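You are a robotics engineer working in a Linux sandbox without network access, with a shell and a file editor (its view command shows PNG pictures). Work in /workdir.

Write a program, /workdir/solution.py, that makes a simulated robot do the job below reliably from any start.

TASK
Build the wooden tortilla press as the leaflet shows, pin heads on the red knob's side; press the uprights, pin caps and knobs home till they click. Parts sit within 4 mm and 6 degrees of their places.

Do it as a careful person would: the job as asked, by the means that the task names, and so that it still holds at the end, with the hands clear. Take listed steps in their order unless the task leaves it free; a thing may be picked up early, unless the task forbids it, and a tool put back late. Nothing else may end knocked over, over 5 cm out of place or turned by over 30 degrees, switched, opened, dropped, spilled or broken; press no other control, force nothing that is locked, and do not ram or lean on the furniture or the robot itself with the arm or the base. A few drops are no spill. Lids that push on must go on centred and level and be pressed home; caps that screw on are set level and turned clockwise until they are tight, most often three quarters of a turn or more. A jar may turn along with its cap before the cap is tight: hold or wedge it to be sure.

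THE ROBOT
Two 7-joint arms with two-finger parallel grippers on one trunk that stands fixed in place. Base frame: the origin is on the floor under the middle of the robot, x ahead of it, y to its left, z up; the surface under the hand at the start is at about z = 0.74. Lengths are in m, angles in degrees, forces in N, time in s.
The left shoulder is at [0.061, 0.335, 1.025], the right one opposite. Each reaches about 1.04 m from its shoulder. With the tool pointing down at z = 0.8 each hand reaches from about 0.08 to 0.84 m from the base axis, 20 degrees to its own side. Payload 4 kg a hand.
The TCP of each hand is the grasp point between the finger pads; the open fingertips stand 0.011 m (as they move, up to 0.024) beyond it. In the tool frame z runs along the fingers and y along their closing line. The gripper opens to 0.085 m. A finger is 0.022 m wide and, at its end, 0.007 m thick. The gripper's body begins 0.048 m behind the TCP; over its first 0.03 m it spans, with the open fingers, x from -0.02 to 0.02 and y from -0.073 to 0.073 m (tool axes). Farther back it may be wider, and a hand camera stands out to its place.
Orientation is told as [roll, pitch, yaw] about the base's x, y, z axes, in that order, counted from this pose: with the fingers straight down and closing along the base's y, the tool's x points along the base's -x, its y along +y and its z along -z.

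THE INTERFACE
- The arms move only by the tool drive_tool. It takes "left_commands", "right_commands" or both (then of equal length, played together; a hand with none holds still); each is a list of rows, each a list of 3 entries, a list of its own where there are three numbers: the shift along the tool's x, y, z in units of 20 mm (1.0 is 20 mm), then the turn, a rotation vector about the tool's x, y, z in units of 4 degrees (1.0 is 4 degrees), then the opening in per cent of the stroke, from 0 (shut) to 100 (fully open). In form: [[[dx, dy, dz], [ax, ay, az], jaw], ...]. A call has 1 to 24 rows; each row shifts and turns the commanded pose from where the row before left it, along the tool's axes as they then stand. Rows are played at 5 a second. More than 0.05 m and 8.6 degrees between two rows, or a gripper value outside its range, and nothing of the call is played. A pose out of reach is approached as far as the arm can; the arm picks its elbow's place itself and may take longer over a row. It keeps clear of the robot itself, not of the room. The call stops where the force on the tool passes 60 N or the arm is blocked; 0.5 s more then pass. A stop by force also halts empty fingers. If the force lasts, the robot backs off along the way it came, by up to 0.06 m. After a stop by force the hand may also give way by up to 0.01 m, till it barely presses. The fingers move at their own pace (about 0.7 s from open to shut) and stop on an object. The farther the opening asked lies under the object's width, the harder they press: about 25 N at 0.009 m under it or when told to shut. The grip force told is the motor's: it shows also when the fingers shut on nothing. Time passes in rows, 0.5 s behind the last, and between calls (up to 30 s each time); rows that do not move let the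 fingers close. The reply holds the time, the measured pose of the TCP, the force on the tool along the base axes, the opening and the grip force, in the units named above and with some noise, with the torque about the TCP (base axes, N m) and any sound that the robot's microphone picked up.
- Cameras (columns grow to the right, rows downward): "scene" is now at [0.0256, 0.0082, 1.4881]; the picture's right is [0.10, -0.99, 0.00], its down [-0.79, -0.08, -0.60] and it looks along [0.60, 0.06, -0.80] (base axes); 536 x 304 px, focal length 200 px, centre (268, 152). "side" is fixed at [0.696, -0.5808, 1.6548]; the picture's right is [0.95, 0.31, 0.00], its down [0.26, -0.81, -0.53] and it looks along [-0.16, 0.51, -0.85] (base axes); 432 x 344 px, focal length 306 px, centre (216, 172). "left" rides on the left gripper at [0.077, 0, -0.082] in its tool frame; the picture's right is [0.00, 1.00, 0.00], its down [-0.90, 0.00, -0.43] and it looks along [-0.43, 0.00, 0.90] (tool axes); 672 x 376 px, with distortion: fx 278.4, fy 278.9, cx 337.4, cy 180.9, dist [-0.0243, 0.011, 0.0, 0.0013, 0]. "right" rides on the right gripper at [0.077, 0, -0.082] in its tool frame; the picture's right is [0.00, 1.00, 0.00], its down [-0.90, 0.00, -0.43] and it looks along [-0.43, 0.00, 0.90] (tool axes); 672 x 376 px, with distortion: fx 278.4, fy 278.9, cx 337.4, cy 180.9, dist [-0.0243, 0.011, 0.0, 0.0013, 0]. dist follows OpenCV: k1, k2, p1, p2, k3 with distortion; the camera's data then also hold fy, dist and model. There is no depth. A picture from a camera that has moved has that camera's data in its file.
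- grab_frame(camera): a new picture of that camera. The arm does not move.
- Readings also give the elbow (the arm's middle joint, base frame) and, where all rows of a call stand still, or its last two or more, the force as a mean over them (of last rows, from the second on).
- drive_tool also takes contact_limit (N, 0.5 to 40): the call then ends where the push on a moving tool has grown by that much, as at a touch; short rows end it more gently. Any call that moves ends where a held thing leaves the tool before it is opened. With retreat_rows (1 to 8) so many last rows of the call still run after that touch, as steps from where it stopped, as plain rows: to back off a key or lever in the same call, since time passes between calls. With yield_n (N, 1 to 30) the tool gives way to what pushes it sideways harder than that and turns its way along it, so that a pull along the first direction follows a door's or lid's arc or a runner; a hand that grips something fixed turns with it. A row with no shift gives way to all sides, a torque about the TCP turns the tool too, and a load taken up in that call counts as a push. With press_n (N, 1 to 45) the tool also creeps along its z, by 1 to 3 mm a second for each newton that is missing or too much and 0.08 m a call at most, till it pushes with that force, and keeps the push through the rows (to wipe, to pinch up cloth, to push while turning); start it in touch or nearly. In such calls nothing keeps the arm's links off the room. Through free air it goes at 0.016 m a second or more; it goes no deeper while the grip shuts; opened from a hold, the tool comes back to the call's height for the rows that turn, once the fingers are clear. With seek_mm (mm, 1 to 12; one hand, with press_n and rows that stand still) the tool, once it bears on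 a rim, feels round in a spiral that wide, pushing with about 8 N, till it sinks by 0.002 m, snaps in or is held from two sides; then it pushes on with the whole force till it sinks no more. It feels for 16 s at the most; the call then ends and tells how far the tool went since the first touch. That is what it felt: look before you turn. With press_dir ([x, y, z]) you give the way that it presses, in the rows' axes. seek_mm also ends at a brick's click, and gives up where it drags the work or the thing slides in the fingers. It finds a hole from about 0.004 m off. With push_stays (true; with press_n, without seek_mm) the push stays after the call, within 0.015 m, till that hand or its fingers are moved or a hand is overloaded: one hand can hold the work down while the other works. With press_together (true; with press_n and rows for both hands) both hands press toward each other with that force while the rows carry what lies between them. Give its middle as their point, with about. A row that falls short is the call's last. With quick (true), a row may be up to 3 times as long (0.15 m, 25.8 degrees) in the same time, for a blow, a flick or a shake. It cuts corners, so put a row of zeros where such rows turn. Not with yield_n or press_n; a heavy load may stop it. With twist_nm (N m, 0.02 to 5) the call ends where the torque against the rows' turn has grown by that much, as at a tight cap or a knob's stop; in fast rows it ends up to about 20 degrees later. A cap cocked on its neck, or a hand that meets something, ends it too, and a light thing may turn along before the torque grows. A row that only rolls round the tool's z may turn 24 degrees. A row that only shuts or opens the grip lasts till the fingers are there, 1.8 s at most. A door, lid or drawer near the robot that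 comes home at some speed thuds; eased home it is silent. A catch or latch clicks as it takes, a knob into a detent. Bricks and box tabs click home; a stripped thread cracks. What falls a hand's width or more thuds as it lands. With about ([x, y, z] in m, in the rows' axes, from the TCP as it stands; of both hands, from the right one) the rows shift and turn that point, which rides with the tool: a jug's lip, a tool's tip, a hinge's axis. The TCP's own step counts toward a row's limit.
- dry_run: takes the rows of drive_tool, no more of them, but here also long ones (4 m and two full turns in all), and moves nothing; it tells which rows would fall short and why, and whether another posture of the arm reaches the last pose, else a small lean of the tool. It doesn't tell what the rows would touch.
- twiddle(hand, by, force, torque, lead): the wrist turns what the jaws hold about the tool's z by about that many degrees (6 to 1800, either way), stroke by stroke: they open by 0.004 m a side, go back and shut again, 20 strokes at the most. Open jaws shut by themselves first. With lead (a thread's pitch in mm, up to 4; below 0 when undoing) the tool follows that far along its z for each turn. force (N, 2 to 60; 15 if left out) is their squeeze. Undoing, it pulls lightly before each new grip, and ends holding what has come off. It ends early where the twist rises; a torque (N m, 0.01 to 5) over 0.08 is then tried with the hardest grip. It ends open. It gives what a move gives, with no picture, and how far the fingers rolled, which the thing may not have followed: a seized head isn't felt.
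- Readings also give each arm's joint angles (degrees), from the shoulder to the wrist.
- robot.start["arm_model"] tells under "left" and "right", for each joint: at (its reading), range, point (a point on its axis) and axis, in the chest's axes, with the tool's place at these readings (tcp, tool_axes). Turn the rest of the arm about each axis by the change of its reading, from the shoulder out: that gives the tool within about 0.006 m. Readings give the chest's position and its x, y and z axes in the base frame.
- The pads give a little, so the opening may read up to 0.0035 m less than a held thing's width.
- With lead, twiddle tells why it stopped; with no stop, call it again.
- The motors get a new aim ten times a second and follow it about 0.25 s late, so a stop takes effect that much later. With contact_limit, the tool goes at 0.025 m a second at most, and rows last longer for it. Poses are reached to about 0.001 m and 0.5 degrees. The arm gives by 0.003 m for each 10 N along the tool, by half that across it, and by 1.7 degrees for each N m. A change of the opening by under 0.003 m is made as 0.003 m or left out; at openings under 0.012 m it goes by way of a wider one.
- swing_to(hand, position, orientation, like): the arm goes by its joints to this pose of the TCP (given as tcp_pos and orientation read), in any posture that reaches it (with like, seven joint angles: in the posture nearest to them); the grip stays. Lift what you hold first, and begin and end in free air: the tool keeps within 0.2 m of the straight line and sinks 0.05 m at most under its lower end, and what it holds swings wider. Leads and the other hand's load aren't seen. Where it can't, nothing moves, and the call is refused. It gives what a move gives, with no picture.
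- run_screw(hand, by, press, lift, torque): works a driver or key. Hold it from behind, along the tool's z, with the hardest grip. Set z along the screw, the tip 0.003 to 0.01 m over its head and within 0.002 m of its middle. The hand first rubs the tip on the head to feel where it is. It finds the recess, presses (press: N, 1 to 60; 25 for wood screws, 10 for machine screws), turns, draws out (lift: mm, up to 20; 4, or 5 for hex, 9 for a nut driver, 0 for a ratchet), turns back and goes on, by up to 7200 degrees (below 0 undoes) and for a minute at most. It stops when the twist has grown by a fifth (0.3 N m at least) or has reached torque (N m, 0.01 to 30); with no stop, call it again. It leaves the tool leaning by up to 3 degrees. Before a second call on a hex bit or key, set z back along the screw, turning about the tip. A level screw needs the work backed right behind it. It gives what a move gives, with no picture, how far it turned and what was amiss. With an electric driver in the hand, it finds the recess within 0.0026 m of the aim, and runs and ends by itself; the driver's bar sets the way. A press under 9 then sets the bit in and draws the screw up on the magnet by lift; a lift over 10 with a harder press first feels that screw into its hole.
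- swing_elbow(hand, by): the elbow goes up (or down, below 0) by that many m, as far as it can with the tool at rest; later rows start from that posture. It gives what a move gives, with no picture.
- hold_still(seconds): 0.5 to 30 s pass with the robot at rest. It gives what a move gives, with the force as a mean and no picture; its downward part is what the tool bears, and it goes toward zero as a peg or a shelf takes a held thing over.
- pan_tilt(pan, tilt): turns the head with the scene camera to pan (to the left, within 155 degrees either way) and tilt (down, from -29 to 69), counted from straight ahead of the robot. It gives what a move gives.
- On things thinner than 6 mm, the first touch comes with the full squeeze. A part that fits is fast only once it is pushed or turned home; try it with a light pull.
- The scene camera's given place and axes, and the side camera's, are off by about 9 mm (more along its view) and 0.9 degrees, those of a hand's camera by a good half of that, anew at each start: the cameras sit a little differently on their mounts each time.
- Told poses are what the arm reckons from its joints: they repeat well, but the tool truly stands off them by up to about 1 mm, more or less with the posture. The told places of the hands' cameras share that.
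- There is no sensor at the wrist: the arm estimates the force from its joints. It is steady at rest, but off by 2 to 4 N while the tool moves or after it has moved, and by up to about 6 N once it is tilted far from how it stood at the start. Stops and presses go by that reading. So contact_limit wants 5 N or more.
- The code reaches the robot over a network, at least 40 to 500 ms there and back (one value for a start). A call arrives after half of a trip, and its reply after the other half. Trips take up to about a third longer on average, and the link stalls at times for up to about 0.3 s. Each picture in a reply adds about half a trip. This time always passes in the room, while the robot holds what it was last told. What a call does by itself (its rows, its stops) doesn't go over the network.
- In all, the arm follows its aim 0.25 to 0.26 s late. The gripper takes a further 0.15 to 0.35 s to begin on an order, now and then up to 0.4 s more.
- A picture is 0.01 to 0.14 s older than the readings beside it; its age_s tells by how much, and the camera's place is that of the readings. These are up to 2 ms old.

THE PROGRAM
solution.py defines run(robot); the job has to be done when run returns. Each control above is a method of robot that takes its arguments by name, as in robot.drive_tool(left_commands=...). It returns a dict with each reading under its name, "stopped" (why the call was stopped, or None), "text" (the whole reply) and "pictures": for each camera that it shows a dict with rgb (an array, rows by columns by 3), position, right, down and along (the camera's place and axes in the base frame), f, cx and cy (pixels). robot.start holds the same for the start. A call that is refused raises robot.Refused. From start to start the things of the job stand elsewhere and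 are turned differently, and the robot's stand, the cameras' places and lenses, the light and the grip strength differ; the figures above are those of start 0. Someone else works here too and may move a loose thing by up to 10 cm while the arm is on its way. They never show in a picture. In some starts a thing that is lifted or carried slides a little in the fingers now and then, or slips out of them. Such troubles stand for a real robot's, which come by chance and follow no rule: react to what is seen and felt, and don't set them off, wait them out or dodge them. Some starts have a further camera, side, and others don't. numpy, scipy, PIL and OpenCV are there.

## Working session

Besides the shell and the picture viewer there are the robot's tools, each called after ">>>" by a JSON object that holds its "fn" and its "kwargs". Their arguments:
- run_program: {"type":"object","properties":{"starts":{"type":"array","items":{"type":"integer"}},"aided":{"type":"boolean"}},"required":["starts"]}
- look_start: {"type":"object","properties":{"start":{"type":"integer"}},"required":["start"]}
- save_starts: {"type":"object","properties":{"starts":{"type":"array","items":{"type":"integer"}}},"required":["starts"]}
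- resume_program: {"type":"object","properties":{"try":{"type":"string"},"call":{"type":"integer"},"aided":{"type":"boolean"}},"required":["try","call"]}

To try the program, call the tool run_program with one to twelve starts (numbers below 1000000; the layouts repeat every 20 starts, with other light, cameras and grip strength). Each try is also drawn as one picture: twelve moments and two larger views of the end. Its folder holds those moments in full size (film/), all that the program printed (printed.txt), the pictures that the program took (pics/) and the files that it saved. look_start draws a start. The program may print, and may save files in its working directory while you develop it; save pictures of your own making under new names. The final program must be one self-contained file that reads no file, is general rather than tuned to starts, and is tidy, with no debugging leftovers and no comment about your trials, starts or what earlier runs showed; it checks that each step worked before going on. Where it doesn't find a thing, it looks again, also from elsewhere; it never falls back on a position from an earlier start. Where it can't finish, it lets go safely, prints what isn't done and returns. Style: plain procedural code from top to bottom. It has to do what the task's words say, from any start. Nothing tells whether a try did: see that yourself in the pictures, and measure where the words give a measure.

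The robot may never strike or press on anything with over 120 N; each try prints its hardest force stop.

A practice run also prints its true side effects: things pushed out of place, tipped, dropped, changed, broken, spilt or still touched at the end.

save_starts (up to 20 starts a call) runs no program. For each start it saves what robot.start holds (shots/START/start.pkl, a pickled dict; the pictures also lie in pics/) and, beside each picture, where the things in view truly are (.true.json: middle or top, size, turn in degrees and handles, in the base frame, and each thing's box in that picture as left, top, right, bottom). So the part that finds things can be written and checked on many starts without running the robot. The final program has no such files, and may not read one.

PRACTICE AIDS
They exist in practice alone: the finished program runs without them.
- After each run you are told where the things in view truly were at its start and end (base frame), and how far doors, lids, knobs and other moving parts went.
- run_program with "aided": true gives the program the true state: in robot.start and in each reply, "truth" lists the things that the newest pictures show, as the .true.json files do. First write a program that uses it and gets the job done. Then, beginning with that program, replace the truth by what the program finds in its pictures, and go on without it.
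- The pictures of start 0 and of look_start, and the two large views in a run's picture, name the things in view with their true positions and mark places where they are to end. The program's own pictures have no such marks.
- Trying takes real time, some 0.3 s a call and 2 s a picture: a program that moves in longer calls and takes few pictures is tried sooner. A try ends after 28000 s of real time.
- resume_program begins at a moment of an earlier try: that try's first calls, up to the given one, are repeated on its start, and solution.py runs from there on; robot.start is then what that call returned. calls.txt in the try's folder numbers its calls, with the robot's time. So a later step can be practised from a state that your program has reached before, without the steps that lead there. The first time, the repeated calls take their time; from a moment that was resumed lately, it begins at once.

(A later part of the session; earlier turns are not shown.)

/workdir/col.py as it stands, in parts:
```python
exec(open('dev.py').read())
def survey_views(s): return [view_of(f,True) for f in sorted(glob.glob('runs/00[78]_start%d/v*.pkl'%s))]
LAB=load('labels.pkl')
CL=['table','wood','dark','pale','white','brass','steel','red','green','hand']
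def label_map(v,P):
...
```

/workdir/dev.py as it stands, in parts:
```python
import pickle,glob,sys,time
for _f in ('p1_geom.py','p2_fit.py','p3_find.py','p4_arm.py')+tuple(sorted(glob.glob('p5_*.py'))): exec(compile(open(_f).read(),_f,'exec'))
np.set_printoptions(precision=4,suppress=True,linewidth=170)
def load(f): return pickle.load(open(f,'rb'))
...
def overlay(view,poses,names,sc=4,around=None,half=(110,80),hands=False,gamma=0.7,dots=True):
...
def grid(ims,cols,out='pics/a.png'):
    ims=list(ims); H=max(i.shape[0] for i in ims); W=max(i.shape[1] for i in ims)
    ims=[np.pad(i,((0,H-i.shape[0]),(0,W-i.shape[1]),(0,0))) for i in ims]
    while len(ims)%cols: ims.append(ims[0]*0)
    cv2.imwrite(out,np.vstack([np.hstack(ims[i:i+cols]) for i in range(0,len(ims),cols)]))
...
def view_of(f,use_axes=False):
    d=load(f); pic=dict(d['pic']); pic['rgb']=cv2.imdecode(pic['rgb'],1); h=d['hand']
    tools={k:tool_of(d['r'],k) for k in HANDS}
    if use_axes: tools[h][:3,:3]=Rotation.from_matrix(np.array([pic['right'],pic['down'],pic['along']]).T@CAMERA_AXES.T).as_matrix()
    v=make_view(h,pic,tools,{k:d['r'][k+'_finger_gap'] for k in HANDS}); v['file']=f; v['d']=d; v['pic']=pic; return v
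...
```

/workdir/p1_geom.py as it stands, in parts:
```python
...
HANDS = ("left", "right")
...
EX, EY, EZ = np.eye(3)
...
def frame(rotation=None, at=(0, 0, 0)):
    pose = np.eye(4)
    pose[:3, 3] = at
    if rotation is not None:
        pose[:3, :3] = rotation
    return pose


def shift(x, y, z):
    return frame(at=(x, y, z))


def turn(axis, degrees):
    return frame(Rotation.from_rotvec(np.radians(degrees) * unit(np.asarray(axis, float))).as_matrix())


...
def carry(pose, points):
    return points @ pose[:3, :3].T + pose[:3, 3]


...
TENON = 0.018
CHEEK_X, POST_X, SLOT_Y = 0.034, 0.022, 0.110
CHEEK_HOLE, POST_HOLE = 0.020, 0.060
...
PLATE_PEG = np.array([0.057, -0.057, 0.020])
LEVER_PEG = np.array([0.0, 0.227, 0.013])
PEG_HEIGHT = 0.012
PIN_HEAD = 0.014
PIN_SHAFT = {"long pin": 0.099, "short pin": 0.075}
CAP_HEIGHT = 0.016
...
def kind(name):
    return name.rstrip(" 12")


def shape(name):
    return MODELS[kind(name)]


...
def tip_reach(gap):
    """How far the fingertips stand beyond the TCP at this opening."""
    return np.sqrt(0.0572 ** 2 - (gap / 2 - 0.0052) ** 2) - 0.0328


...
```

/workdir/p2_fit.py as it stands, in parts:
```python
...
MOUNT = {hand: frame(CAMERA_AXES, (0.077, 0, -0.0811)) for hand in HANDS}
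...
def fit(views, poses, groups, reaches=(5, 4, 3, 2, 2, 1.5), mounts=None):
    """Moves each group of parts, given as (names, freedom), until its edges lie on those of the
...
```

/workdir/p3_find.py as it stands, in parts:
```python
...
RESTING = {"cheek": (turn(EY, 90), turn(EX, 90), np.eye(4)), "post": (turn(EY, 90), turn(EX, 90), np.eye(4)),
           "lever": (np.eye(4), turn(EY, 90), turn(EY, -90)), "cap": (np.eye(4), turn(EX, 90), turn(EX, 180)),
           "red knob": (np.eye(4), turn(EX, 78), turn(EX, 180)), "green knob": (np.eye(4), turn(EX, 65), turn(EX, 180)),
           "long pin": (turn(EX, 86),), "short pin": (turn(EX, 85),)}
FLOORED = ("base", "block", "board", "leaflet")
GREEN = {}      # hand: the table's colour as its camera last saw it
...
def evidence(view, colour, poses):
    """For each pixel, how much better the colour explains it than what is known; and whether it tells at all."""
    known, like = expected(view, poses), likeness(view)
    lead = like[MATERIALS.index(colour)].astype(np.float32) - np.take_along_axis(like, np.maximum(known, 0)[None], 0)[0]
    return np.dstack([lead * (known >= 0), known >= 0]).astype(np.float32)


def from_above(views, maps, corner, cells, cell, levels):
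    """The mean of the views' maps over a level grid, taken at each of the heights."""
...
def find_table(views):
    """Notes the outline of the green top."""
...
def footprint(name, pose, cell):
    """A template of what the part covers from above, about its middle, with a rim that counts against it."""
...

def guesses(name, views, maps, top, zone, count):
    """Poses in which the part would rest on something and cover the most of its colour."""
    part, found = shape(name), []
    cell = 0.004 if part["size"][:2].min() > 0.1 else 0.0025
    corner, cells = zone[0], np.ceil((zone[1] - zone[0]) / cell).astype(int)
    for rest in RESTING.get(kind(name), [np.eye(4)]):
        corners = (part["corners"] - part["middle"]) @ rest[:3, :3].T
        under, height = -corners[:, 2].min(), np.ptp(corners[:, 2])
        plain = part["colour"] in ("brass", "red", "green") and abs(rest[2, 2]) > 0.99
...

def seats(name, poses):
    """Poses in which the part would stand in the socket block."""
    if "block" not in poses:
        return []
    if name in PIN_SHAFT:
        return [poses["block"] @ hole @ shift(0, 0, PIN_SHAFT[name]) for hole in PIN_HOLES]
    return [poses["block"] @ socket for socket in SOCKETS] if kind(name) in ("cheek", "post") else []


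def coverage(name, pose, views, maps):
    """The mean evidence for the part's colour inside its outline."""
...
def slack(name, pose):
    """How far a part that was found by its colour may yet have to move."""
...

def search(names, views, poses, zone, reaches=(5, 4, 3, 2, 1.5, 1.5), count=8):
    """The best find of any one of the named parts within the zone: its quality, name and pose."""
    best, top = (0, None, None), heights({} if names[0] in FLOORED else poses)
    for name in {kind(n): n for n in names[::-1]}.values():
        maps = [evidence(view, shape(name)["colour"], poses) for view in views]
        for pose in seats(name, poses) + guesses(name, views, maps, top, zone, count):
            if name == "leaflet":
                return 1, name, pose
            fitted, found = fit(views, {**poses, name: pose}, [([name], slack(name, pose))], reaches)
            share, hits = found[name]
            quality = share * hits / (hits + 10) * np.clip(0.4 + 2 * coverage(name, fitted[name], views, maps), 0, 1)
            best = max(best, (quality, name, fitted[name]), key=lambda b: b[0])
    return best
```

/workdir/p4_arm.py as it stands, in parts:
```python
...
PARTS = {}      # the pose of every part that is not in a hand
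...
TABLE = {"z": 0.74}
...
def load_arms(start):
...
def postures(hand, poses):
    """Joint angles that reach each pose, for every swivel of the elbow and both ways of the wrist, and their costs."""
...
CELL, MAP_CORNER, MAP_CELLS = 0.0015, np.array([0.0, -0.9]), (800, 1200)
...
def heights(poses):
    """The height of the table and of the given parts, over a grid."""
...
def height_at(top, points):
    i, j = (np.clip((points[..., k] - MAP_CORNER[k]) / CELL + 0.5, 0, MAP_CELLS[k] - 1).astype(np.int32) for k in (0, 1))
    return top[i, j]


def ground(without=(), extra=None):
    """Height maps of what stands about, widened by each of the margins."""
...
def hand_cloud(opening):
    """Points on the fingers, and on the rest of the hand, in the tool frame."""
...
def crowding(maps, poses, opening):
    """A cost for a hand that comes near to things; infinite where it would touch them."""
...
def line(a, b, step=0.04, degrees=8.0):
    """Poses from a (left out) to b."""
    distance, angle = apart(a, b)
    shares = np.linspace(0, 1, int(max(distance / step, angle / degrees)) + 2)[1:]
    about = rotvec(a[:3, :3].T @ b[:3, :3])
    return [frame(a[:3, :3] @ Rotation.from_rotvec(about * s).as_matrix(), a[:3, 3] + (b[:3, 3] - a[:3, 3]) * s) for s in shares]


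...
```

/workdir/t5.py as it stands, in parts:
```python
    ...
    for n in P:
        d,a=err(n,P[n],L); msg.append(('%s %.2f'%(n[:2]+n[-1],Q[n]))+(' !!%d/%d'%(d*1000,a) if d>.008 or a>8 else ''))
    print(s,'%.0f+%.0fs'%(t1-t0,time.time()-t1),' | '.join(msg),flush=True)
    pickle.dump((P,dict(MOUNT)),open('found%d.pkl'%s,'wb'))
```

```bash
cd /workdir && python3 - <<'EOF'
s=open('p3_find.py').read()
a=s.index("def guesses("); b=s.index("def seats(")
s=s[:a]+'''def patches(views, maps, zone):
    """The boxes around the largest spots where the colour shows, within the zone."""
    cells = np.ceil((zone[1] - zone[0]) / 0.005).astype(int)
    lead = np.max([from_above(views, maps, zone[0], cells, 0.005, [TABLE["z"] + z]) for z in (0.012, 0.04)], axis=0)
    spots = (cv2.blur(lead.astype(np.float32), (2, 2)) > 0.17).astype(np.uint8)
    count, labels, boxes, _ = cv2.connectedComponentsWithStats(cv2.dilate(spots, np.ones((9, 9))))
    weights = np.bincount(labels.ravel(), (spots * lead).ravel(), count)
    return [zone[0] + 0.005 * np.array([[i, j], [i + rows, j + columns]])
            for j, i, columns, rows, _ in boxes[1:][np.argsort(-weights[1:])[:4]]]


def guesses(name, views, maps, top, zone, count):
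    """Poses in which the part would rest on something and cover the most of its colour."""
    part, found = shape(name), []
    cell = 0.005 if part["size"][:2].min() > 0.1 else 0.0025
    for corner, far in [zone] if name in FLOORED else patches(views, maps, zone):
        cells = np.ceil((far - corner) / cell).astype(int)
        spots = corner + cell * np.indices(cells).transpose(1, 2, 0)
        support = cv2.medianBlur(height_at(top, spots), 5)
        for rest in RESTING.get(kind(name), [np.eye(4)]):
            corners = (part["corners"] - part["middle"]) @ rest[:3, :3].T
            under, height = -corners[:, 2].min(), np.ptp(corners[:, 2])
            plain = kind(name) in ROUND and abs(rest[2, 2]) > 0.99
            yaws = np.linspace(0, 360, 1 if plain else 2 * int(np.clip(np.ptp(corners[:, :2]) * 200, 12, 45)), endpoint=False)
            yaws = yaws[np.abs(yaws - 270) < 45] if name == "leaflet" else yaws
            turned = [turn(EZ, yaw) @ rest for yaw in yaws]
            for level in TABLE["z"] + np.array([0.002, 0.03, 0.06]):
                carried = np.abs(support - level) < 0.015
                if not carried.any():
                    continue
                shares = np.array([0.0] if name == "leaflet" else [0.3] if name == "plate" else [0.3, 0.6, 0.9])
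                lead = from_above(views, maps, corner, cells, cell, level + height * shares).astype(np.float32)
                scores = carried * np.array([cv2.filter2D(lead, -1, footprint(name, pose, cell), borderType=cv2.BORDER_CONSTANT)
                                             for pose in turned])
                for _ in range(count):
                    k, i, j = np.unravel_index(scores.argmax(), scores.shape)
                    place = frame(at=np.append(spots[i, j], support[i, j] + under))
                    found.append((scores[k, i, j] * np.sqrt(np.prod(np.ptp(corners[:, :2], axis=0))),
                                  place @ turned[k] @ frame(at=-part["middle"])))
                    scores[np.abs((yaws - yaws[k] + 180) % 360 - 180) < 22, max(i - 4, 0):i + 5, max(j - 4, 0):j + 5] = 0
    found.sort(key=lambda f: -f[0])
    return [pose for score, pose in found[:2 * count] if score > 0.3 * max(found[0][0], 0.002)]


'''+s[b:]
s=s.replace('FLOORED = (','ROUND = ("cap", "red knob", "green knob", "long pin", "short pin")\nFLOORED = (')
s=s.replace('''            best = max(best,''','''            if kind(name) in ROUND and pose[2, 2] < 0.9:
                quality *= 0.6
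            best = max(best,''')
open('p3_find.py','w').write(s)
s=open('t5.py').read()
s=s.replace("msg.append(('%s %.2f'%(n[:2]+n[-1],Q[n]))","msg.append(('%s %d'%(n[:2]+n[-1]*(n[-1] in '12'),Q[n]*100))").replace("d>.008 or a>8","d>.012 or a>8").replace("' | '.join","', '.join")
open('t5.py','w').write(s)
EOF
cat > par.sh <<'EOF'
#!/bin/bash
# par.sh script a b c ... : splits the arguments over two processes
export OMP_NUM_THREADS=1 OPENBLAS_NUM_THREADS=1 OPENCV_FOR_THREADS_NUM=1
s=$1; shift; A=(); B=(); i=0; for x in "$@"; do if (( i++ % 2 == 0 )); then A+=($x); else B+=($x); fi; done
python3 $s "${A[@]}" > o1.txt 2>&1 & python3 $s "${B[@]}" > o2.txt 2>&1; wait; cat o1.txt o2.txt
EOF
chmod +x par.sh; ./par.sh t5.py $(seq 0 19)
```

```text
0 9+18s ba 66, bl 44, le 100, bo 56, pl 76, le 72 !!8/179, po1 91, ch1 90, po2 88, ch2 84, sh 47, lo 18 !!678/86, ca1 89, ca2 68, re 86, gr 89
2 8+19s ba 49, bl 26 !!2/179, le 100 !!45/17, bo 65, pl 74, le 58, po1 77, ch1 74, po2 67, ch2 71, lo 23 !!247/87, sh 22 !!625/85, ca1 57, ca2 52, re 52, gr 40
4 10+15s ba 38, bl 69, le 100, bo 68, pl 84, le 65 !!12/0, po1 70, po2 77, ch1 68, ch2 65, sh 53, lo 30 !!337/85, ca1 55, ca2 44, re 45, gr 71
6 6+14s ba 53, bl 57, le 100, bo 57, pl 70, le 71, ch1 91, po1 91, ch2 91, po2 78, lo 28 !!312/86, sh 22, ca1 79, ca2 72, re 77, gr 82
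8 10+21s ba 38, bl 71, le 100, bo 73, pl 76, le 73, po1 82, ch1 78, po2 75, ch2 79, sh 29, lo 23 !!550/86, ca1 85, ca2 77, re 70, gr 68
10 10+19s ba 40, bl 37, le 100, bo 75, pl 75, le 70, po1 87, ch1 82, ch2 77, po2 74 !!4/27, sh 57, lo 23 !!374/87, ca1 58, ca2 51, re 53, gr 65
12 10+24s ba 68, bl 55, le 100, bo 79, pl 63, le 66, ch1 88, po1 87, po2 83, ch2 79, sh 27, lo 19 !!559/85, ca1 77, ca2 71, re 70, gr 70
14 10+21s ba 46, bl 56, le 100 !!16/0, bo 74, pl 70, le 69, po1 93, ch1 84, po2 80, ch2 76, sh 35, lo 25 !!619/86, ca1 86, ca2 83, re 80, gr 87
16 9+16s ba 46, bl 36, le 100, bo 77, pl 77, le 75, po1 88, po2 87, ch1 87, ch2 85, sh 38, lo 36 !!340/85, ca1 80, ca2 75, re 81, gr 88
18 9+22s ba 59, bl 48, le 100, bo 57, pl 71, le 63, po1 93, ch1 87, po2 83 !!3/165, ch2 74, sh 52, lo 13 !!295/84, ca1 82, ca2 73, re 90, gr 87
1 9+14s ba 45, bl 32 !!3/179, le 100 !!52/17, bo 75, pl 61, le 73, ch1 82, po1 79, po2 76, ch2 72, lo 40 !!303/85, sh 14 !!555/85, ca1 81, ca2 75, re 75, gr 86
3 9+16s ba 45, bl 30, le 100, bo 83, pl 76, le 68, po1 90, ch1 75, po2 65, ch2 59, sh 53, lo 18 !!304/87, ca1 85, ca2 78, re 83, gr 74
5 9+17s ba 63, bl 71, le 100, bo 74, pl 68, le 67 !!12/1, po1 93, po2 87, ch1 85, ch2 79, sh 54, lo 20 !!346/87, ca1 74, ca2 73, re 83, gr 73
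7 8+19s ba 65, bl 54, le 100, bo 87, pl 68, le 64, po1 90, ch1 86, ch2 83, po2 82, sh 47, lo 34 !!319/86, ca1 79, ca2 79, re 74, gr 86
9 9+24s ba 32, bl 31, le 100, bo 76, pl 73, le 82, po1 89, po2 82, ch1 82, ch2 75, sh 40, lo 23 !!521/86, ca1 72, ca2 69, re 66, gr 68
11 10+22s ba 48, bl 51, le 100, bo 70, pl 64, le 82, po1 88, ch1 84, po2 83, ch2 88, lo 34 !!338/86, sh 30, ca1 63, ca2 61, re 75, gr 79
13 11+18s ba 33, bl 68, le 100, bo 73, pl 68, le 71 !!12/0, po1 87, po2 86, ch1 78, ch2 64, sh 34, lo 19 !!543/85, ca1 82, ca2 76, re 79, gr 89
15 9+22s ba 52, bl 51, le 100, bo 48, pl 60, le 31 !!10/177, po1 86, ch1 79, ch2 64, po2 64, sh 42, lo 24, ca1 57, ca2 44, re 60, gr 88
17 9+20s ba 61, bl 51, le 100 !!16/2, bo 57, pl 76, le 75, po1 91, ch1 85, ch2 86, po2 75, lo 36 !!556/86, sh 33, ca1 91, ca2 86, re 87, gr 93
19 9+16s ba 55, bl 68, le 100 !!14/0, bo 52, pl 65, le 72, po1 75, po2 56, ch1 71, ch2 54, sh 50, lo 18 !!675/85, ca1 68, ca2 44, re 62, gr 67
```

```bash
cd /workdir && cat > t6.py <<'EOF'
exec(open('col.py').read().split("if __name__")[0])
ims=[]
for s in (0,6,12):
    P,M=load('found%d.pkl'%s); MOUNT.update(M); V=survey_views(s); find_table(V)
    del P['long pin'],P['short pin']
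    for n in ('long pin','short pin'):
        maps=[evidence(v,'steel',P) for v in V]
        for k,pose in enumerate(seats(n,P)):
            f,q=fit(V,{**P,n:pose},[([n],slack(n,pose))],(5,4,3,2,1.5,1.5)); print(s,n,k,np.round(q[n],2),round(coverage(n,f[n],V,maps),2),(f[n][:3,3]-pose[:3,3])*1000)
    P['long pin']=seats('long pin',P)[0]; P['short pin']=seats('short pin',P)[1]
    ims+=[overlay(V[i],P,['long pin','short pin'],3,P['long pin'][:3,3]+(0,-.02,-.02),(70,45)) for i in (0,4,5)]
grid(ims,3)
EOF
python3 t6.py
```

```text
0 long pin 0 [  0.93 225.  ] -0.13 [-0.2037 -0.1828 -0.0723]
0 long pin 1 [  0.44 117.  ] -0.11 [-0.0352 -0.7977 -0.0646]
0 short pin 0 [  0.65 126.  ] -0.47 [ 0.2294 -0.3705  0.0457]
0 short pin 1 [  0.82 164.  ] 0.11 [-0.1306 -0.3628 -0.3736]
6 long pin 0 [  0.89 295.  ] -0.26 [-0.3353 -1.2129 -0.1805]
6 long pin 1 [  0.39 112.  ] -0.28 [-0.42    0.0977 -0.1965]
6 short pin 0 [  0.48 124.  ] -0.54 [-0.7749 -0.7591 -0.0448]
6 short pin 1 [  0.79 163.  ] -0.05 [-0.1955 -1.038  -0.6423]
12 long pin 0 [  0.86 289.  ] -0.2 [-0.43   -0.9564 -0.4682]
12 long pin 1 [ 0.37 64.  ] -0.26 [-0.0199 -0.2791  0.0244]
12 short pin 0 [  0.55 147.  ] -0.48 [-0.0323 -0.3851  0.0517]
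12 short pin 1 [ 0.74 89.  ] 0.01 [-0.2431  0.2665 -0.0784]
```

View /workdir/pics/a.png

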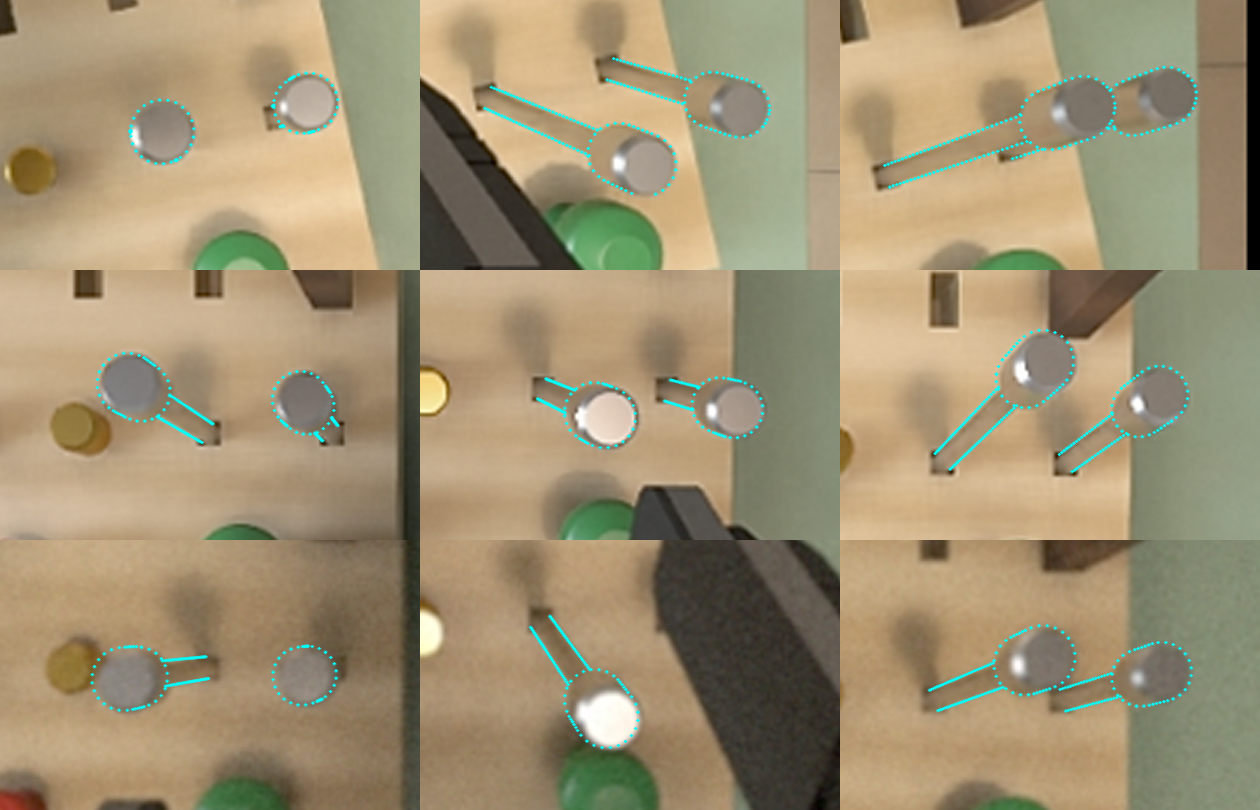

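```bash
cd /workdir && python3 - <<'EOF'
s=open('p3_find.py').read()
a=s.index("def search(")
s=s[:a]+'''def judge(name, pose, views, maps, poses, reaches):
    """Fits the part from this pose on; returns how well it then suits the pictures, and the pose."""
    fitted, found = fit(views, {**poses, name: pose}, [([name], slack(name, pose))], reaches)
    share, hits = found[name]
    quality = share * hits / (hits + 10)
    if shape(name)["colour"] != "steel":    # steel mirrors what is around it
        quality *= np.clip(0.4 + 2 * coverage(name, fitted[name], views, maps), 0, 1)
    return quality * (0.75 if kind(name) in ROUND and pose[2, 2] < 0.9 else 1), name, fitted[name]


def search(names, views, poses, zone, reaches=(5, 4, 3, 2, 1.5, 1.5), count=8):
    """The best find of any one of the named parts within the zone: its quality, name and pose."""
    finds, top = [(0, None, None)], heights({} if names[0] in FLOORED else poses)
    for name in {kind(n): n for n in names[::-1]}.values():
        maps = [evidence(view, shape(name)["colour"], poses) for view in views]
        finds += [judge(name, pose, views, maps, poses, reaches) for pose in seats(name, poses)]
        if name not in PIN_SHAFT or max(find[0] for find in finds) < 0.6:
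            finds += [(1, name, pose) if name == "leaflet" else judge(name, pose, views, maps, poses, reaches)
                      for pose in guesses(name, views, maps, top, zone, count)]
    return max(finds, key=lambda find: find[0])


def right_way_round(name, views, poses):
    """The part's pose, or the same turned end for end, whichever shows more of its edges."""
    middle = carry(poses[name], shape(name)["middle"])
    turned = frame(at=middle) @ turn(EZ, 180) @ frame(at=-middle) @ poses[name]
    fits = [fit(views, {**poses, name: pose}, [([name], slack(name, pose))], (4, 3, 2, 1.5, 1.5)) for pose in (poses[name], turned)]
    return max(fits, key=lambda f: f[1][name][0])[0][name]
'''
open('p3_find.py','w').write(s)
EOF
cat > p5_a_plan.py <<'EOF'


# ---------------------------------------------------------------- choosing grasps

LEANS = (0, 15, 30, 38, 45, 52, 60, 75, 90)
HOVER = 0.05
PICK_ROOM = ((0.007, 0.0), (0.004, 0.4), (0.0025, 0.9))     # room beside each finger, and its cost
RELEASE_ROOM = ((0.004, 0.0), (0.002, 0.3))


def pinches(width, centre, across, leans, floors=((),), price=0.0):
    """Grasps in the part's frame. The pads meet the centre, the tool comes down the part's z and leans
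    about the closing line. The fingertips are lifted clear of each set of floors: (normal, level)."""
    grasps = []
    for lean in leans:
        along = turn(across, lean)[:3, :3] @ -EZ
        for planes in floors:
            tip, lifted = np.array(centre) + 0.009 * along, 0.0
            for normal, level in planes:
                lift = max(0.0, level + 0.0018 + 0.011 * abs(np.cross(across, along) @ normal) - tip @ normal)
                tip, lifted = tip + lift * normal, lifted + lift
            for closing in (across, -across):
                pose = frame(np.column_stack([np.cross(closing, along), closing, along]), tip - tip_reach(width) * along)
                if not any(np.allclose(pose, grasp["pose"]) for grasp in grasps):
                    grasps.append({"pose": pose, "width": width, "price": price + 30 * lifted})
    return grasps


def upright_grasps(hole, heights_):
    shoulder, face, edge = (EZ, 0), (EX, -0.009), (-EY, -0.018)
    grasps = pinches(0.056, (0, 0, 0.010), EZ, ()) if hole else []
    for z, price in heights_:
        grasps += pinches(0.036, (0, 0, z), EY, LEANS + (110, 130), ((shoulder,), (shoulder, face)), price)
        grasps += pinches(0.018, (0, 0, z + 0.005), EX, LEANS + (110,), ((shoulder,), (shoulder, edge)), price)
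    return grasps


def round_grasps(width, z, top, floor):
    side = (EX, -width / 2)
    return (pinches(width, (0, 0, z), EY, LEANS, (floor, floor + (side,)))
            + pinches(width, (0, 0, z), EY, (110, 135) if floor else (105,), ((side, (-EZ, -top)),)))


def beam_grasps(width, centre, floor, price=0.0):
    """Grasps across a bar along y; those that turn the camera towards the part's hole cost less."""
    grasps = pinches(width, centre, EX, (-30, -15, 0, 15, 30), (((EZ, floor),),), price)
    for grasp in grasps:
        grasp["price"] += 0.4 * (grasp["pose"][1, 0] * (centre[1] - 0.04) > 0) + 0.5 * abs(grasp["pose"][1, 2])
    return grasps


GRASPS = {
    "cheek": upright_grasps(CHEEK_HOLE, [(0.014, 0)]),
    "post": upright_grasps(POST_HOLE, [(0.035, 0), (0.054, 0.1), (0.014, 0.3)]),
    "plate": beam_grasps(0.022, (0, 0.012, 0.034), 0.021),
    "lever": beam_grasps(0.024, (0, 0.075, 0), -0.011) + beam_grasps(0.024, (0, 0.12, 0), -0.011, 0.3)
    + beam_grasps(0.024, (0, 0.17, 0), -0.011, 0.8),
    "long pin": round_grasps(0.022, 0.006, PIN_HEAD, ()),
    "short pin": round_grasps(0.022, 0.006, PIN_HEAD, ()),
    "cap": round_grasps(0.022, 0.008, CAP_HEIGHT, ((EZ, 0),)),
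    "red knob": round_grasps(0.028, 0.020, 0.0275, ((EZ, 0),)),
    "green knob": round_grasps(0.0416, 0.024, 0.0355, ((EZ, 0),)),
}


def twins(name):
    """The turns that leave the part looking the same."""
    count = 24 if kind(name) in ROUND else 2 if kind(name) in ("cheek", "post") else 1
    return np.array([turn(EZ, 360 * k / count) for k in range(count)])


def rate(hand, stops, widths, rooms, maps):
    """What it costs the hand to be at each column of tool poses in turn, and the opening to use there."""
    costs, openings = np.where(stops[0][:, 2, 2] < -0.1, 0.0, np.inf), widths.copy()
    for poses in stops + [shift(0, 0, HOVER) @ stops[0]]:
        alive = np.flatnonzero(np.isfinite(costs))
        if len(alive):
            costs[alive] = np.maximum(costs[alive], postures(hand, poses[alive])[1].min(1))
    for width in np.unique(widths):
        alive = np.flatnonzero(np.isfinite(costs) & (widths == width))
        shut = np.max([crowding(maps, poses[alive], width) for poses in stops], axis=0)
        costs[alive[np.isinf(shut)]] = np.inf
        alive, shut = alive[np.isfinite(shut)], shut[np.isfinite(shut)]
        spread = np.array([np.maximum(shut, crowding(maps, stops[-1][alive], width + 2 * room)) + price for room, price in rooms])
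        costs[alive] += spread.min(0)
        openings[alive] += 2 * np.array(rooms)[spread.argmin(0), 0]
    return costs, openings


def holds(hand, name, grasps, courses, rooms, maps):
    """For each grasp, its best tool poses along the part's course: cost, tool poses and opening.
    A course is a list of the part's poses; there is one for each grasp."""
    turns, offsets = twins(name), np.array([grasp["pose"] for grasp in grasps])
    stops = [(stop[:, None] @ turns @ offsets[:, None]).reshape(-1, 4, 4) for stop in np.swapaxes(courses, 0, 1)]
    costs, openings = rate(hand, stops, np.repeat([grasp["width"] for grasp in grasps], len(turns)), rooms, maps)
    best = costs.reshape(len(grasps), -1).argmin(1) + len(turns) * np.arange(len(grasps))
    return costs[best], np.swapaxes(stops, 0, 1)[best], openings[best]


def at_rest(hand, name, grasps, pose, rooms, maps):
    return holds(hand, name, grasps, np.array([[pose]] * len(grasps)), rooms, maps)


def travel(name):
    """How far the part moves along its z from the first touch till it is home."""
    return PIN_SHAFT.get(name, {"cheek": TENON, "post": TENON, "plate": 0.034, "lever": 0.031}.get(kind(name), PEG_HEIGHT))


def course(name, grasp, goal):
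    """Where the part waits before its place, and how far in the fingers can take it."""
    lowest = carry(grasp["pose"], hand_cloud(grasp["width"])[0])[:, 2].min()
    short = max(0.0, 0.004 - lowest) if abs(goal[2, 2]) < 0.5 else 0.0
    return [goal @ shift(0, 0, travel(name) + 0.005), goal @ shift(0, 0, short)]


def at_goal(hand, name, grasps, goal, maps):
    return holds(hand, name, grasps, np.array([course(name, grasp, goal) for grasp in grasps]), RELEASE_ROOM, maps)


def pokes(hand, face, maps):
    """Poses in which the shut fingertips touch the face's origin to push along its -z, best first, and their costs."""
    poses, prices, tip = [], [], tip_reach(0.0)
    for lean in (0, 20, 30, 45, 60, 75, 90):
        for side in (1, -1):
            touch = np.array([side * 0.011 * (lean > 0), 0, tip - 0.005 * (lean == 90)])
            for roll in range(0, 360, 15):
                poses.append(face @ turn(EZ, roll) @ turn(EY, 180 - side * lean) @ frame(at=-touch))
                prices.append(0.004 * lean)
    poses = np.array(poses)
    stops = [frame(at=face[:3, 2] * out) @ poses for out in (0.015, 0.004)]
    costs = rate(hand, stops, np.zeros(len(poses)), ((0, 0),), maps)[0] + prices
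    order = np.argsort(costs)[:np.isfinite(costs).sum()]
    return poses[order], costs[order]


def open_spots(name, maps, count=7):
    """Level places with much room about them, well inside the table and within both arms' reach."""
    top = cv2.resize(maps[0], None, fx=0.3, fy=0.3, interpolation=cv2.INTER_NEAREST)
    spots = MAP_CORNER + CELL / 0.3 * np.indices(top.shape).transpose(1, 2, 0)
    on_table = np.zeros(top.shape, np.uint8)
    cv2.fillConvexPoly(on_table, ((TABLE["outline"][:, :2] - MAP_CORNER) / CELL * 0.3)[:, ::-1].astype(np.int32), 1)
    radius = np.linalg.norm(shape(name)["size"][:2] if name in ("plate", "lever") else shape(name)["size"]) / 2 + 0.008
    found = []
    for level in [TABLE["z"]] + [PARTS[n][2, 3] for n in ("base", "block", "board") if n in PARTS]:
        flat = cv2.distanceTransform(on_table * (np.abs(top - level) < 0.002), cv2.DIST_L2, 5) * CELL / 0.3
        free = cv2.distanceTransform(on_table * (top < level + 0.008), cv2.DIST_L2, 5) * CELL / 0.3
        away = np.linalg.norm((spots - (0.5, 0.0)) * (1, 0.7), axis=2)
        found.append((np.where(flat > radius, np.minimum(free, 0.12) + np.minimum(flat, radius + 0.02) - 0.3 * away, -9), level))
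    places = []
    for _ in range(count):
        score, level = max(found, key=lambda f: f[0].max())
        spot = spots[np.unravel_index(score.argmax(), score.shape)]
        if score.max() > -9:
            places.append(np.append(spot, level))
        for score, _ in found:
            score[np.linalg.norm(spots - spot, axis=2) < 0.08] = -9
    return places


def layovers(name, maps):
    """Poses in which the part may be laid down, to be taken anew."""
    part, poses = shape(name), []
    rests = RESTING.get(kind(name), [np.eye(4)])[:1 if kind(name) == "lever" else 2]
    for rest in rests:
        under = -((part["corners"] - part["middle"]) @ rest[2, :3]).min()
        for spot in open_spots(name, maps):
            for yaw in [0] if kind(name) in ROUND and rest[2, 2] > 0.99 else range(0, 360, 30):
                poses.append(frame(at=spot + under * EZ) @ turn(EZ, yaw) @ rest @ frame(at=-part["middle"]))
    return poses


def plan(name, goal, extra=None):
    """The cheapest way to get the part to its goal: cost, hand, tool pose and opening for the grasp, and the pose
    at which to lay it down first, if any. Extra holds further costs for each hand that places it."""
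    maps, grasps = ground([name]), GRASPS[kind(name)]
    prices = np.array([grasp["price"] for grasp in grasps])
    picks = {hand: at_rest(hand, name, grasps, PARTS[name], PICK_ROOM, maps) for hand in HANDS}
    ends = {hand: at_goal(hand, name, grasps, goal, maps)[0] + prices + (extra or {}).get(hand, 0) for hand in HANDS}

    def option(hand, costs, layover=None):
        k = costs.argmin()
        return {"cost": costs[k], "name": name, "hand": hand, "grasp": grasps[k], "tool": picks[hand][1][k, 0],
                "opening": picks[hand][2][k], "layover": layover, "goal": goal}

    best = min((option(hand, picks[hand][0] + ends[hand]) for hand in HANDS), key=lambda o: o["cost"])
    first = {hand: np.argsort(picks[hand][0] + prices)[:16] for hand in HANDS}
    last = {hand: np.argsort(ends[hand])[:16] for hand in HANDS}
    least = min(ends[hand].min() for hand in HANDS) + min((picks[hand][0] + prices).min() for hand in HANDS) + 1.0
    if not least < best["cost"] - 0.3:
        return best
    for pose in layovers(name, maps):
        onward = min((at_rest(hand, name, [grasps[k] for k in last[hand]], pose, PICK_ROOM[:2], maps)[0] + ends[hand][last[hand]]).min()
                     for hand in HANDS)
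        onward = min(onward, 9 + pose[:3, 2] @ PARTS[name][:3, 2] * np.sign(PARTS[name][2, 2] - 0.01) ** 2)
        for hand in HANDS if 1.0 + onward < best["cost"] else ():
            costs = np.full(len(grasps), np.inf)
            costs[first[hand]] = at_rest(hand, name, [grasps[k] for k in first[hand]], pose, RELEASE_ROOM, maps)[0]
            best = min(best, option(hand, costs + picks[hand][0] + prices + 1.0 + onward, pose), key=lambda o: o["cost"])
    return best
EOF
cat > t7.py <<'EOF'
exec(open('col.py').read().split("if __name__")[0])
def places(B):
    X=turn(EY,90); X2=turn(EY,-90)
    return [('cheek 1',B@shift(-CHEEK_X,SLOT_Y,0)),('cheek 2',B@shift(CHEEK_X,SLOT_Y,0)),('plate',B),('long pin',B@shift(.043,SLOT_Y,.02)@X),('cap 1',B@shift(-.044,SLOT_Y,.02)@X2),('red knob',B@frame(at=PLATE_PEG)),
     ('post 1',B@shift(-POST_X,-SLOT_Y,0)),('post 2',B@shift(POST_X,-SLOT_Y,0)),('lever',B@shift(0,-SLOT_Y,.06)),('short pin',B@shift(.031,-SLOT_Y,.06)@X),('cap 2',B@shift(-.032,-SLOT_Y,.06)@X2),('green knob',B@shift(0,-SLOT_Y,.06)@frame(at=LEVER_PEG))]
def setup(s):
    L,M,T=LAB[s]; F,M=load('found%d.pkl'%s); MOUNT.update(M); GREEN.clear(); find_table(survey_views(s))
    load_arms(load('shots/%d/start.pkl'%s)); PARTS.clear(); PARTS.update(L)
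    if s in (7,10,18): PARTS.update({k:F[k] for k in('post 1','post 2')})
if __name__=='__main__':
  for s in map(int,sys.argv[1:]):
    setup(s); msg=[]; t0=time.time()
    for n,g in places(PARTS['base']):
        o=plan(n,g); lean=np.degrees(np.arccos(-o['grasp']['pose'][2,2]))
        why=''
        if o['cost']>8:
            m=ground([n]); G=GRASPS[kind(n)]
            why='P'*int(all(np.isinf(at_rest(h,n,G,PARTS[n],PICK_ROOM,m)[0]).all() for h in HANDS))+'G'*int(all(np.isinf(at_goal(h,n,G,g,m)[0]).all() for h in HANDS))
        msg.append('%s %s%.1f%s%s'%(n[:2],o['hand'][0].upper(),o['cost'],'*' if o['layover'] is not None else '',why)); PARTS[n]=g
    B=PARTS['base']; print(s,B[:2,3].round(2),round(np.degrees(np.arctan2(B[1,0],B[0,0]))),'%.0fs'%(time.time()-t0),', '.join(msg),flush=True)
EOF
./par.sh t7.py $(seq 0 19)
```

```text
0 [ 0.63 -0.01] -83 8s ch L0.7, ch R0.3, pl L0.0, lo LinfG, ca L1.6, re R0.0, po R0.0, po LinfP, le R0.0, sh R1.2, ca L1.4, gr R0.0
2 [ 0.66 -0.07] -94 8s ch LinfP, ch LinfP, pl L0.2, lo LinfG, ca LinfG, re R0.0, po LinfP, po R9.1*, le R0.0, sh R1.2, ca L0.6, gr R0.0
4 [0.6  0.02] -113 10s ch R0.0, ch R9.1*, pl L0.0, lo R1.3, ca LinfG, re R0.0, po R0.0, po R9.4*, le L0.0, sh L1.2, ca L0.8, gr R0.0
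6 [0.66 0.07] 5 18s ch R1.5, ch R1.8*, pl L0.0, lo R1.7*, ca R0.8, re R0.0, po R0.0, po R10.0*, le L0.0, sh L1.7*, ca L0.7, gr L0.0
8 [0.5  0.04] 98 13s ch LinfP, ch R9.1*, pl L0.0, lo R1.3, ca L2.0, re R0.0, po R0.0, po R9.1*, le L0.0, sh L1.2, ca R0.8, gr R0.0
10 [0.54 0.02] -90 12s ch R11.3*, ch R9.1*, pl L0.1, lo R1.3, ca L0.8, re R0.0, po R0.0, po LinfP, le R1.2, sh L1.2, ca L0.6, gr R0.0
12 [0.58 0.1 ] -92 10s ch L0.0, ch R9.6*, pl L0.0, lo R1.3, ca L1.9, re R0.0, po L3.0, po R0.1, le L0.0, sh L1.2, ca L0.6, gr L0.0
14 [ 0.46 -0.08] -106 7s ch LinfP, ch LinfP, pl L0.0, lo R1.3, ca L1.6, re L0.0, po R0.0, po R9.4*, le R0.0, sh R1.2, ca L0.6, gr R0.0
16 [ 0.62 -0.  ] -100 8s ch R9.5*, ch LinfP, pl L0.0, lo R1.3, ca LinfG, re R0.0, po R0.0, po R9.7*, le R0.0, sh R1.2, ca L0.8, gr R0.0
18 [0.51 0.05] -80 8s ch LinfP, ch LinfP, pl L0.0, lo R1.4, ca L1.6, re R0.0, po R0.0, po LinfP, le R0.0, sh L1.2, ca R1.4, gr L0.0
1 [0.67 0.1 ] 97 10s ch R10.6*, ch LinfP, pl L0.0, lo R1.3, ca R1.6, re L0.0, po LinfP, po LinfP, le L0.1, sh L1.2, ca R0.8, gr R0.0
3 [ 0.5  -0.06] 81 9s ch LinfP, ch R0.0, pl L0.0, lo R1.3, ca L1.8, re R0.0, po R0.0, po R11.6*, le R0.0, sh R1.2, ca R0.8, gr R0.0
5 [ 0.52 -0.  ] -96 12s ch R9.5*, ch R1.0*, pl L0.0, lo R1.3, ca L1.6, re L0.0, po R0.0, po R1.5, le R0.0, sh L1.2, ca L1.4, gr R0.0
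7 [0.48 0.01] -94 10s ch R9.5*, ch R9.1*, pl L0.0, lo R1.3, ca L1.6, re L0.0, po R0.0, po LinfP, le R0.0, sh L1.2, ca R0.8, gr R0.0
9 [0.44 0.14] -78 9s ch LinfP, ch LinfP, pl L0.1, lo R1.3, ca L1.6, re L0.0, po R0.0, po R2.8, le R0.2, sh L1.2, ca R1.4, gr L0.0
11 [0.43 0.11] -91 12s ch L0.0, ch LinfP, pl L0.0, lo R1.3, ca L0.8, re L0.0, po R10.3*, po R9.1*, le R0.0, sh L1.2, ca L0.8, gr L0.0
13 [ 0.48 -0.01] -88 11s ch R2.3, ch R0.6, pl L0.0, lo R1.3, ca L1.6, re L0.0, po R11.0*, po R3.2, le R0.5, sh R1.2, ca R0.6, gr R0.0
15 [ 0.56 -0.01] -93 10s ch R0.0, ch R2.4*, pl L0.0, lo R1.3, ca L1.6, re R0.0, po R10.1*, po R2.7, le R0.0, sh R1.2, ca L1.4, gr R0.0
17 [0.68 0.16] 89 6s ch LinfP, ch L9.2*, pl L0.0, lo L1.3, ca R1.6, re L0.0, po R0.1, po LinfP, le L0.4, sh L1.2, ca R0.8, gr R0.0
19 [ 0.59 -0.02] 105 8s ch LinfP, ch R9.5*, pl L0.0, lo R1.3, ca R1.8, re R0.0, po R10.0*, po R9.4*, le R0.0, sh R1.2, ca R1.0, gr R0.0
```

```bash
cd /workdir && cat > t8.py <<'EOF'
exec(open('t7.py').read().split("if __name__")[0])
ims=[]
for s in (1,2,3,8,9,14,16,18,19,10,11,17):
    setup(s); top=heights(PARTS); c=PARTS['block'][:2,3]+(.14,.04)
    i,j=((c-MAP_CORNER)/CELL).astype(int); t=top[i-75:i+75,j-135:j+135][::-1,::-1]
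    im=cv2.applyColorMap(np.clip((t-.74)*4000,0,255).astype(np.uint8),cv2.COLORMAP_VIRIDIS); im=cv2.resize(im,None,fx=1.8,fy=1.8,interpolation=cv2.INTER_NEAREST)
    for n in('cheek 1','cheek 2','post 1','post 2'):
        ok=np.isfinite(at_rest('right',n,GRASPS[kind(n)],PARTS[n],PICK_ROOM,ground([n]))[0]).sum()
        p=(carry(PARTS[n],shape(n)['middle'])[:2]-c)/CELL
        cv2.putText(im,str(ok),(int((135-p[1])*1.8)-8,int((75-p[0])*1.8)+5),0,.5,(255,255,255) if ok else (0,0,255),2)
    cv2.putText(im,str(s),(5,20),0,.7,(255,255,255),2); ims.append(im)
grid(ims,3)
EOF
python3 t8.py
```

```text
Traceback (most recent call last):
  File "/workdir/t8.py", line 1, in <module>
    exec(open('t7.py').read().split("if __name__")[0])
    ~~~~^^^^^^^^^^^^^^^^^^^^^^^^^^^^^^^^^^^^^^^^^^^^^^
  File "<string>", line 1
    exec(open('col.py').read().split("
                                     ^
SyntaxError: unterminated string literal (detected at line 1)
```

View /workdir/pics/a.png

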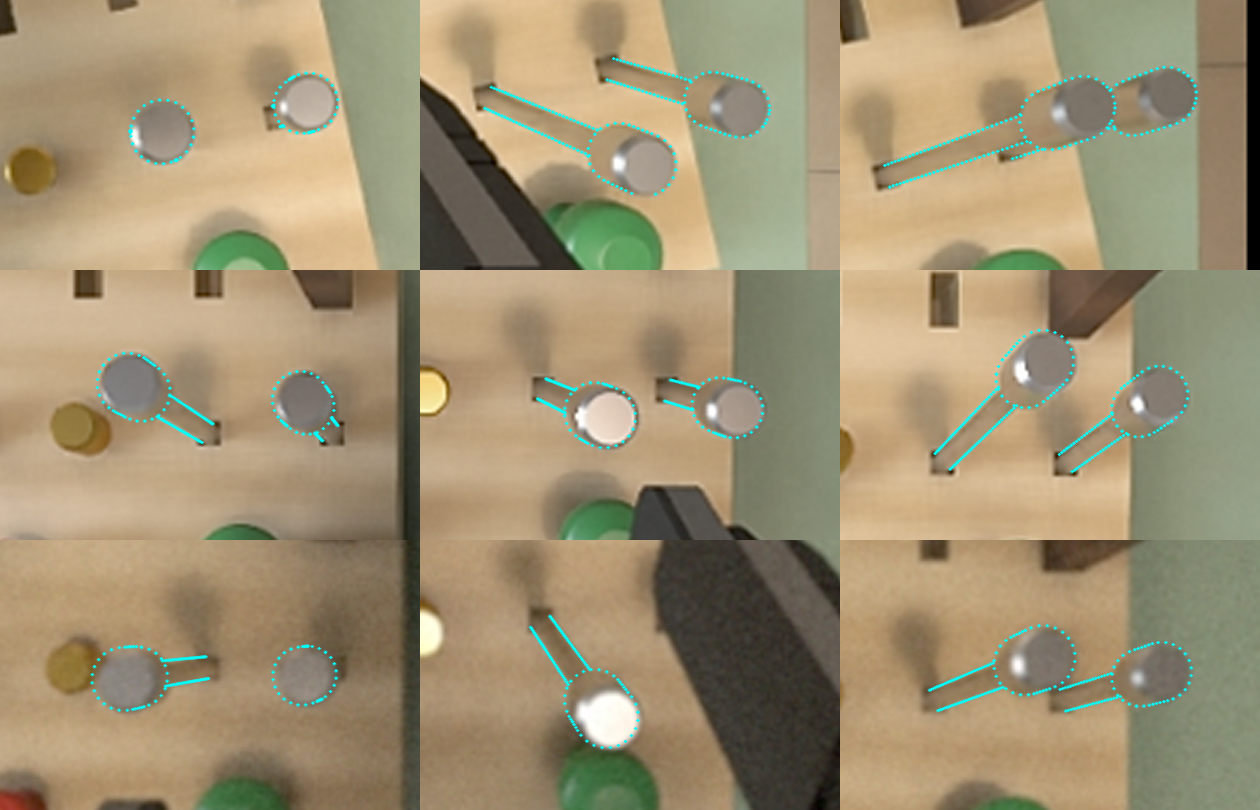

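```bash
cd /workdir && python3 - <<'EOF'
t=open('t7.py').read()
helpers=t[t.index("def places"):t.index("if __name__")]
open('dev.py','a').write('''def survey_views(s): return [view_of(f,True) for f in sorted(glob.glob('runs/00[78]_start%d/v*.pkl'%s))]
LAB=load('labels.pkl')
'''+helpers)
open('t7.py','w').write("exec(open('dev.py').read())\n"+t[t.index("if __name__"):])
for f in('t8.py','t5.py'):
    t=open(f).read(); open(f,'w').write("exec(open('dev.py').read())\n"+t.split('\n',1)[1])
EOF
python3 t8.py && echo done
```

```text
Traceback (most recent call last):
  File "/workdir/t8.py", line 4, in <module>
    setup(s); top=heights(PARTS); c=PARTS['block'][:2,3]+(.14,.04)
    ^^^^^
NameError: name 'setup' is not defined
```

View /workdir/pics/a.png

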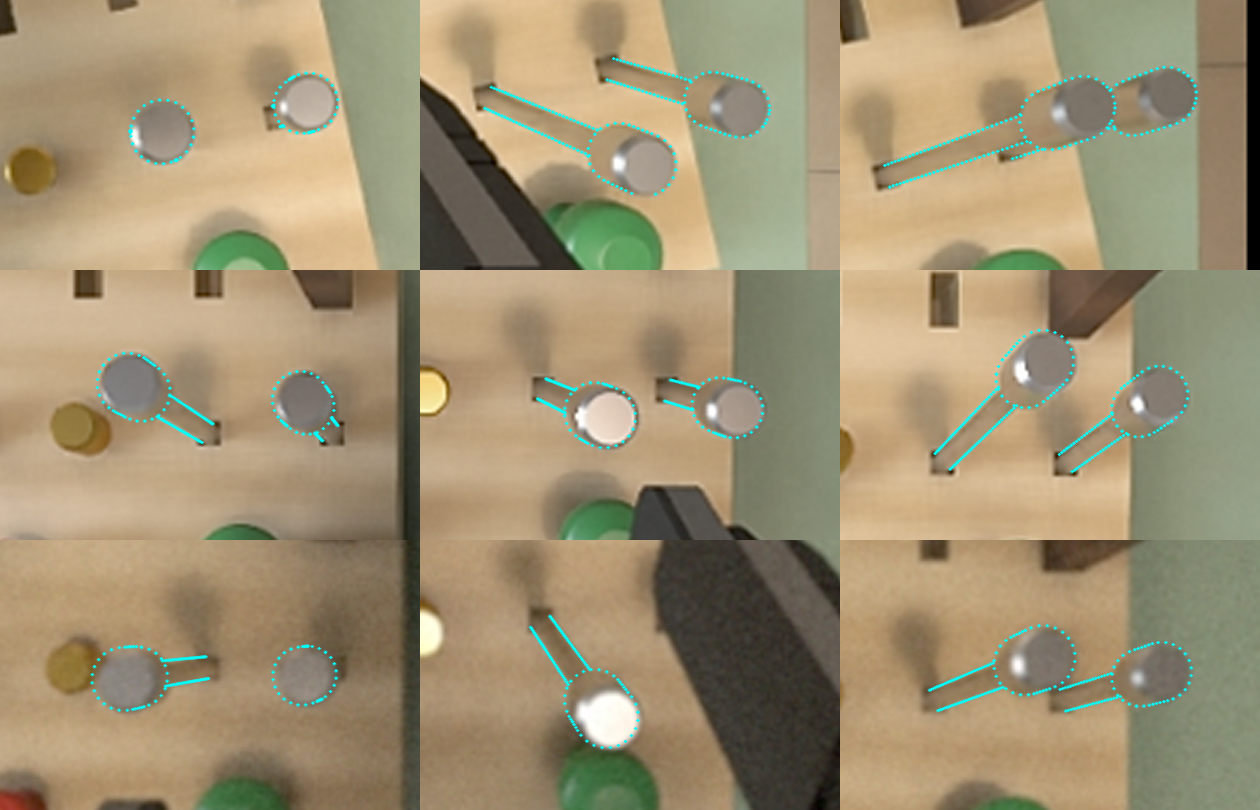

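```bash
cd /workdir && python3 - <<'EOF'
t=open('t7.py').read()
helpers=t[t.index("def places"):t.rindex("if __name__")]
open('dev.py','a').write(helpers)
open('t7.py','w').write("exec(open('dev.py').read())\n"+t[t.rindex("if __name__"):])
EOF
python3 t8.py && echo done
```

```text
done
```

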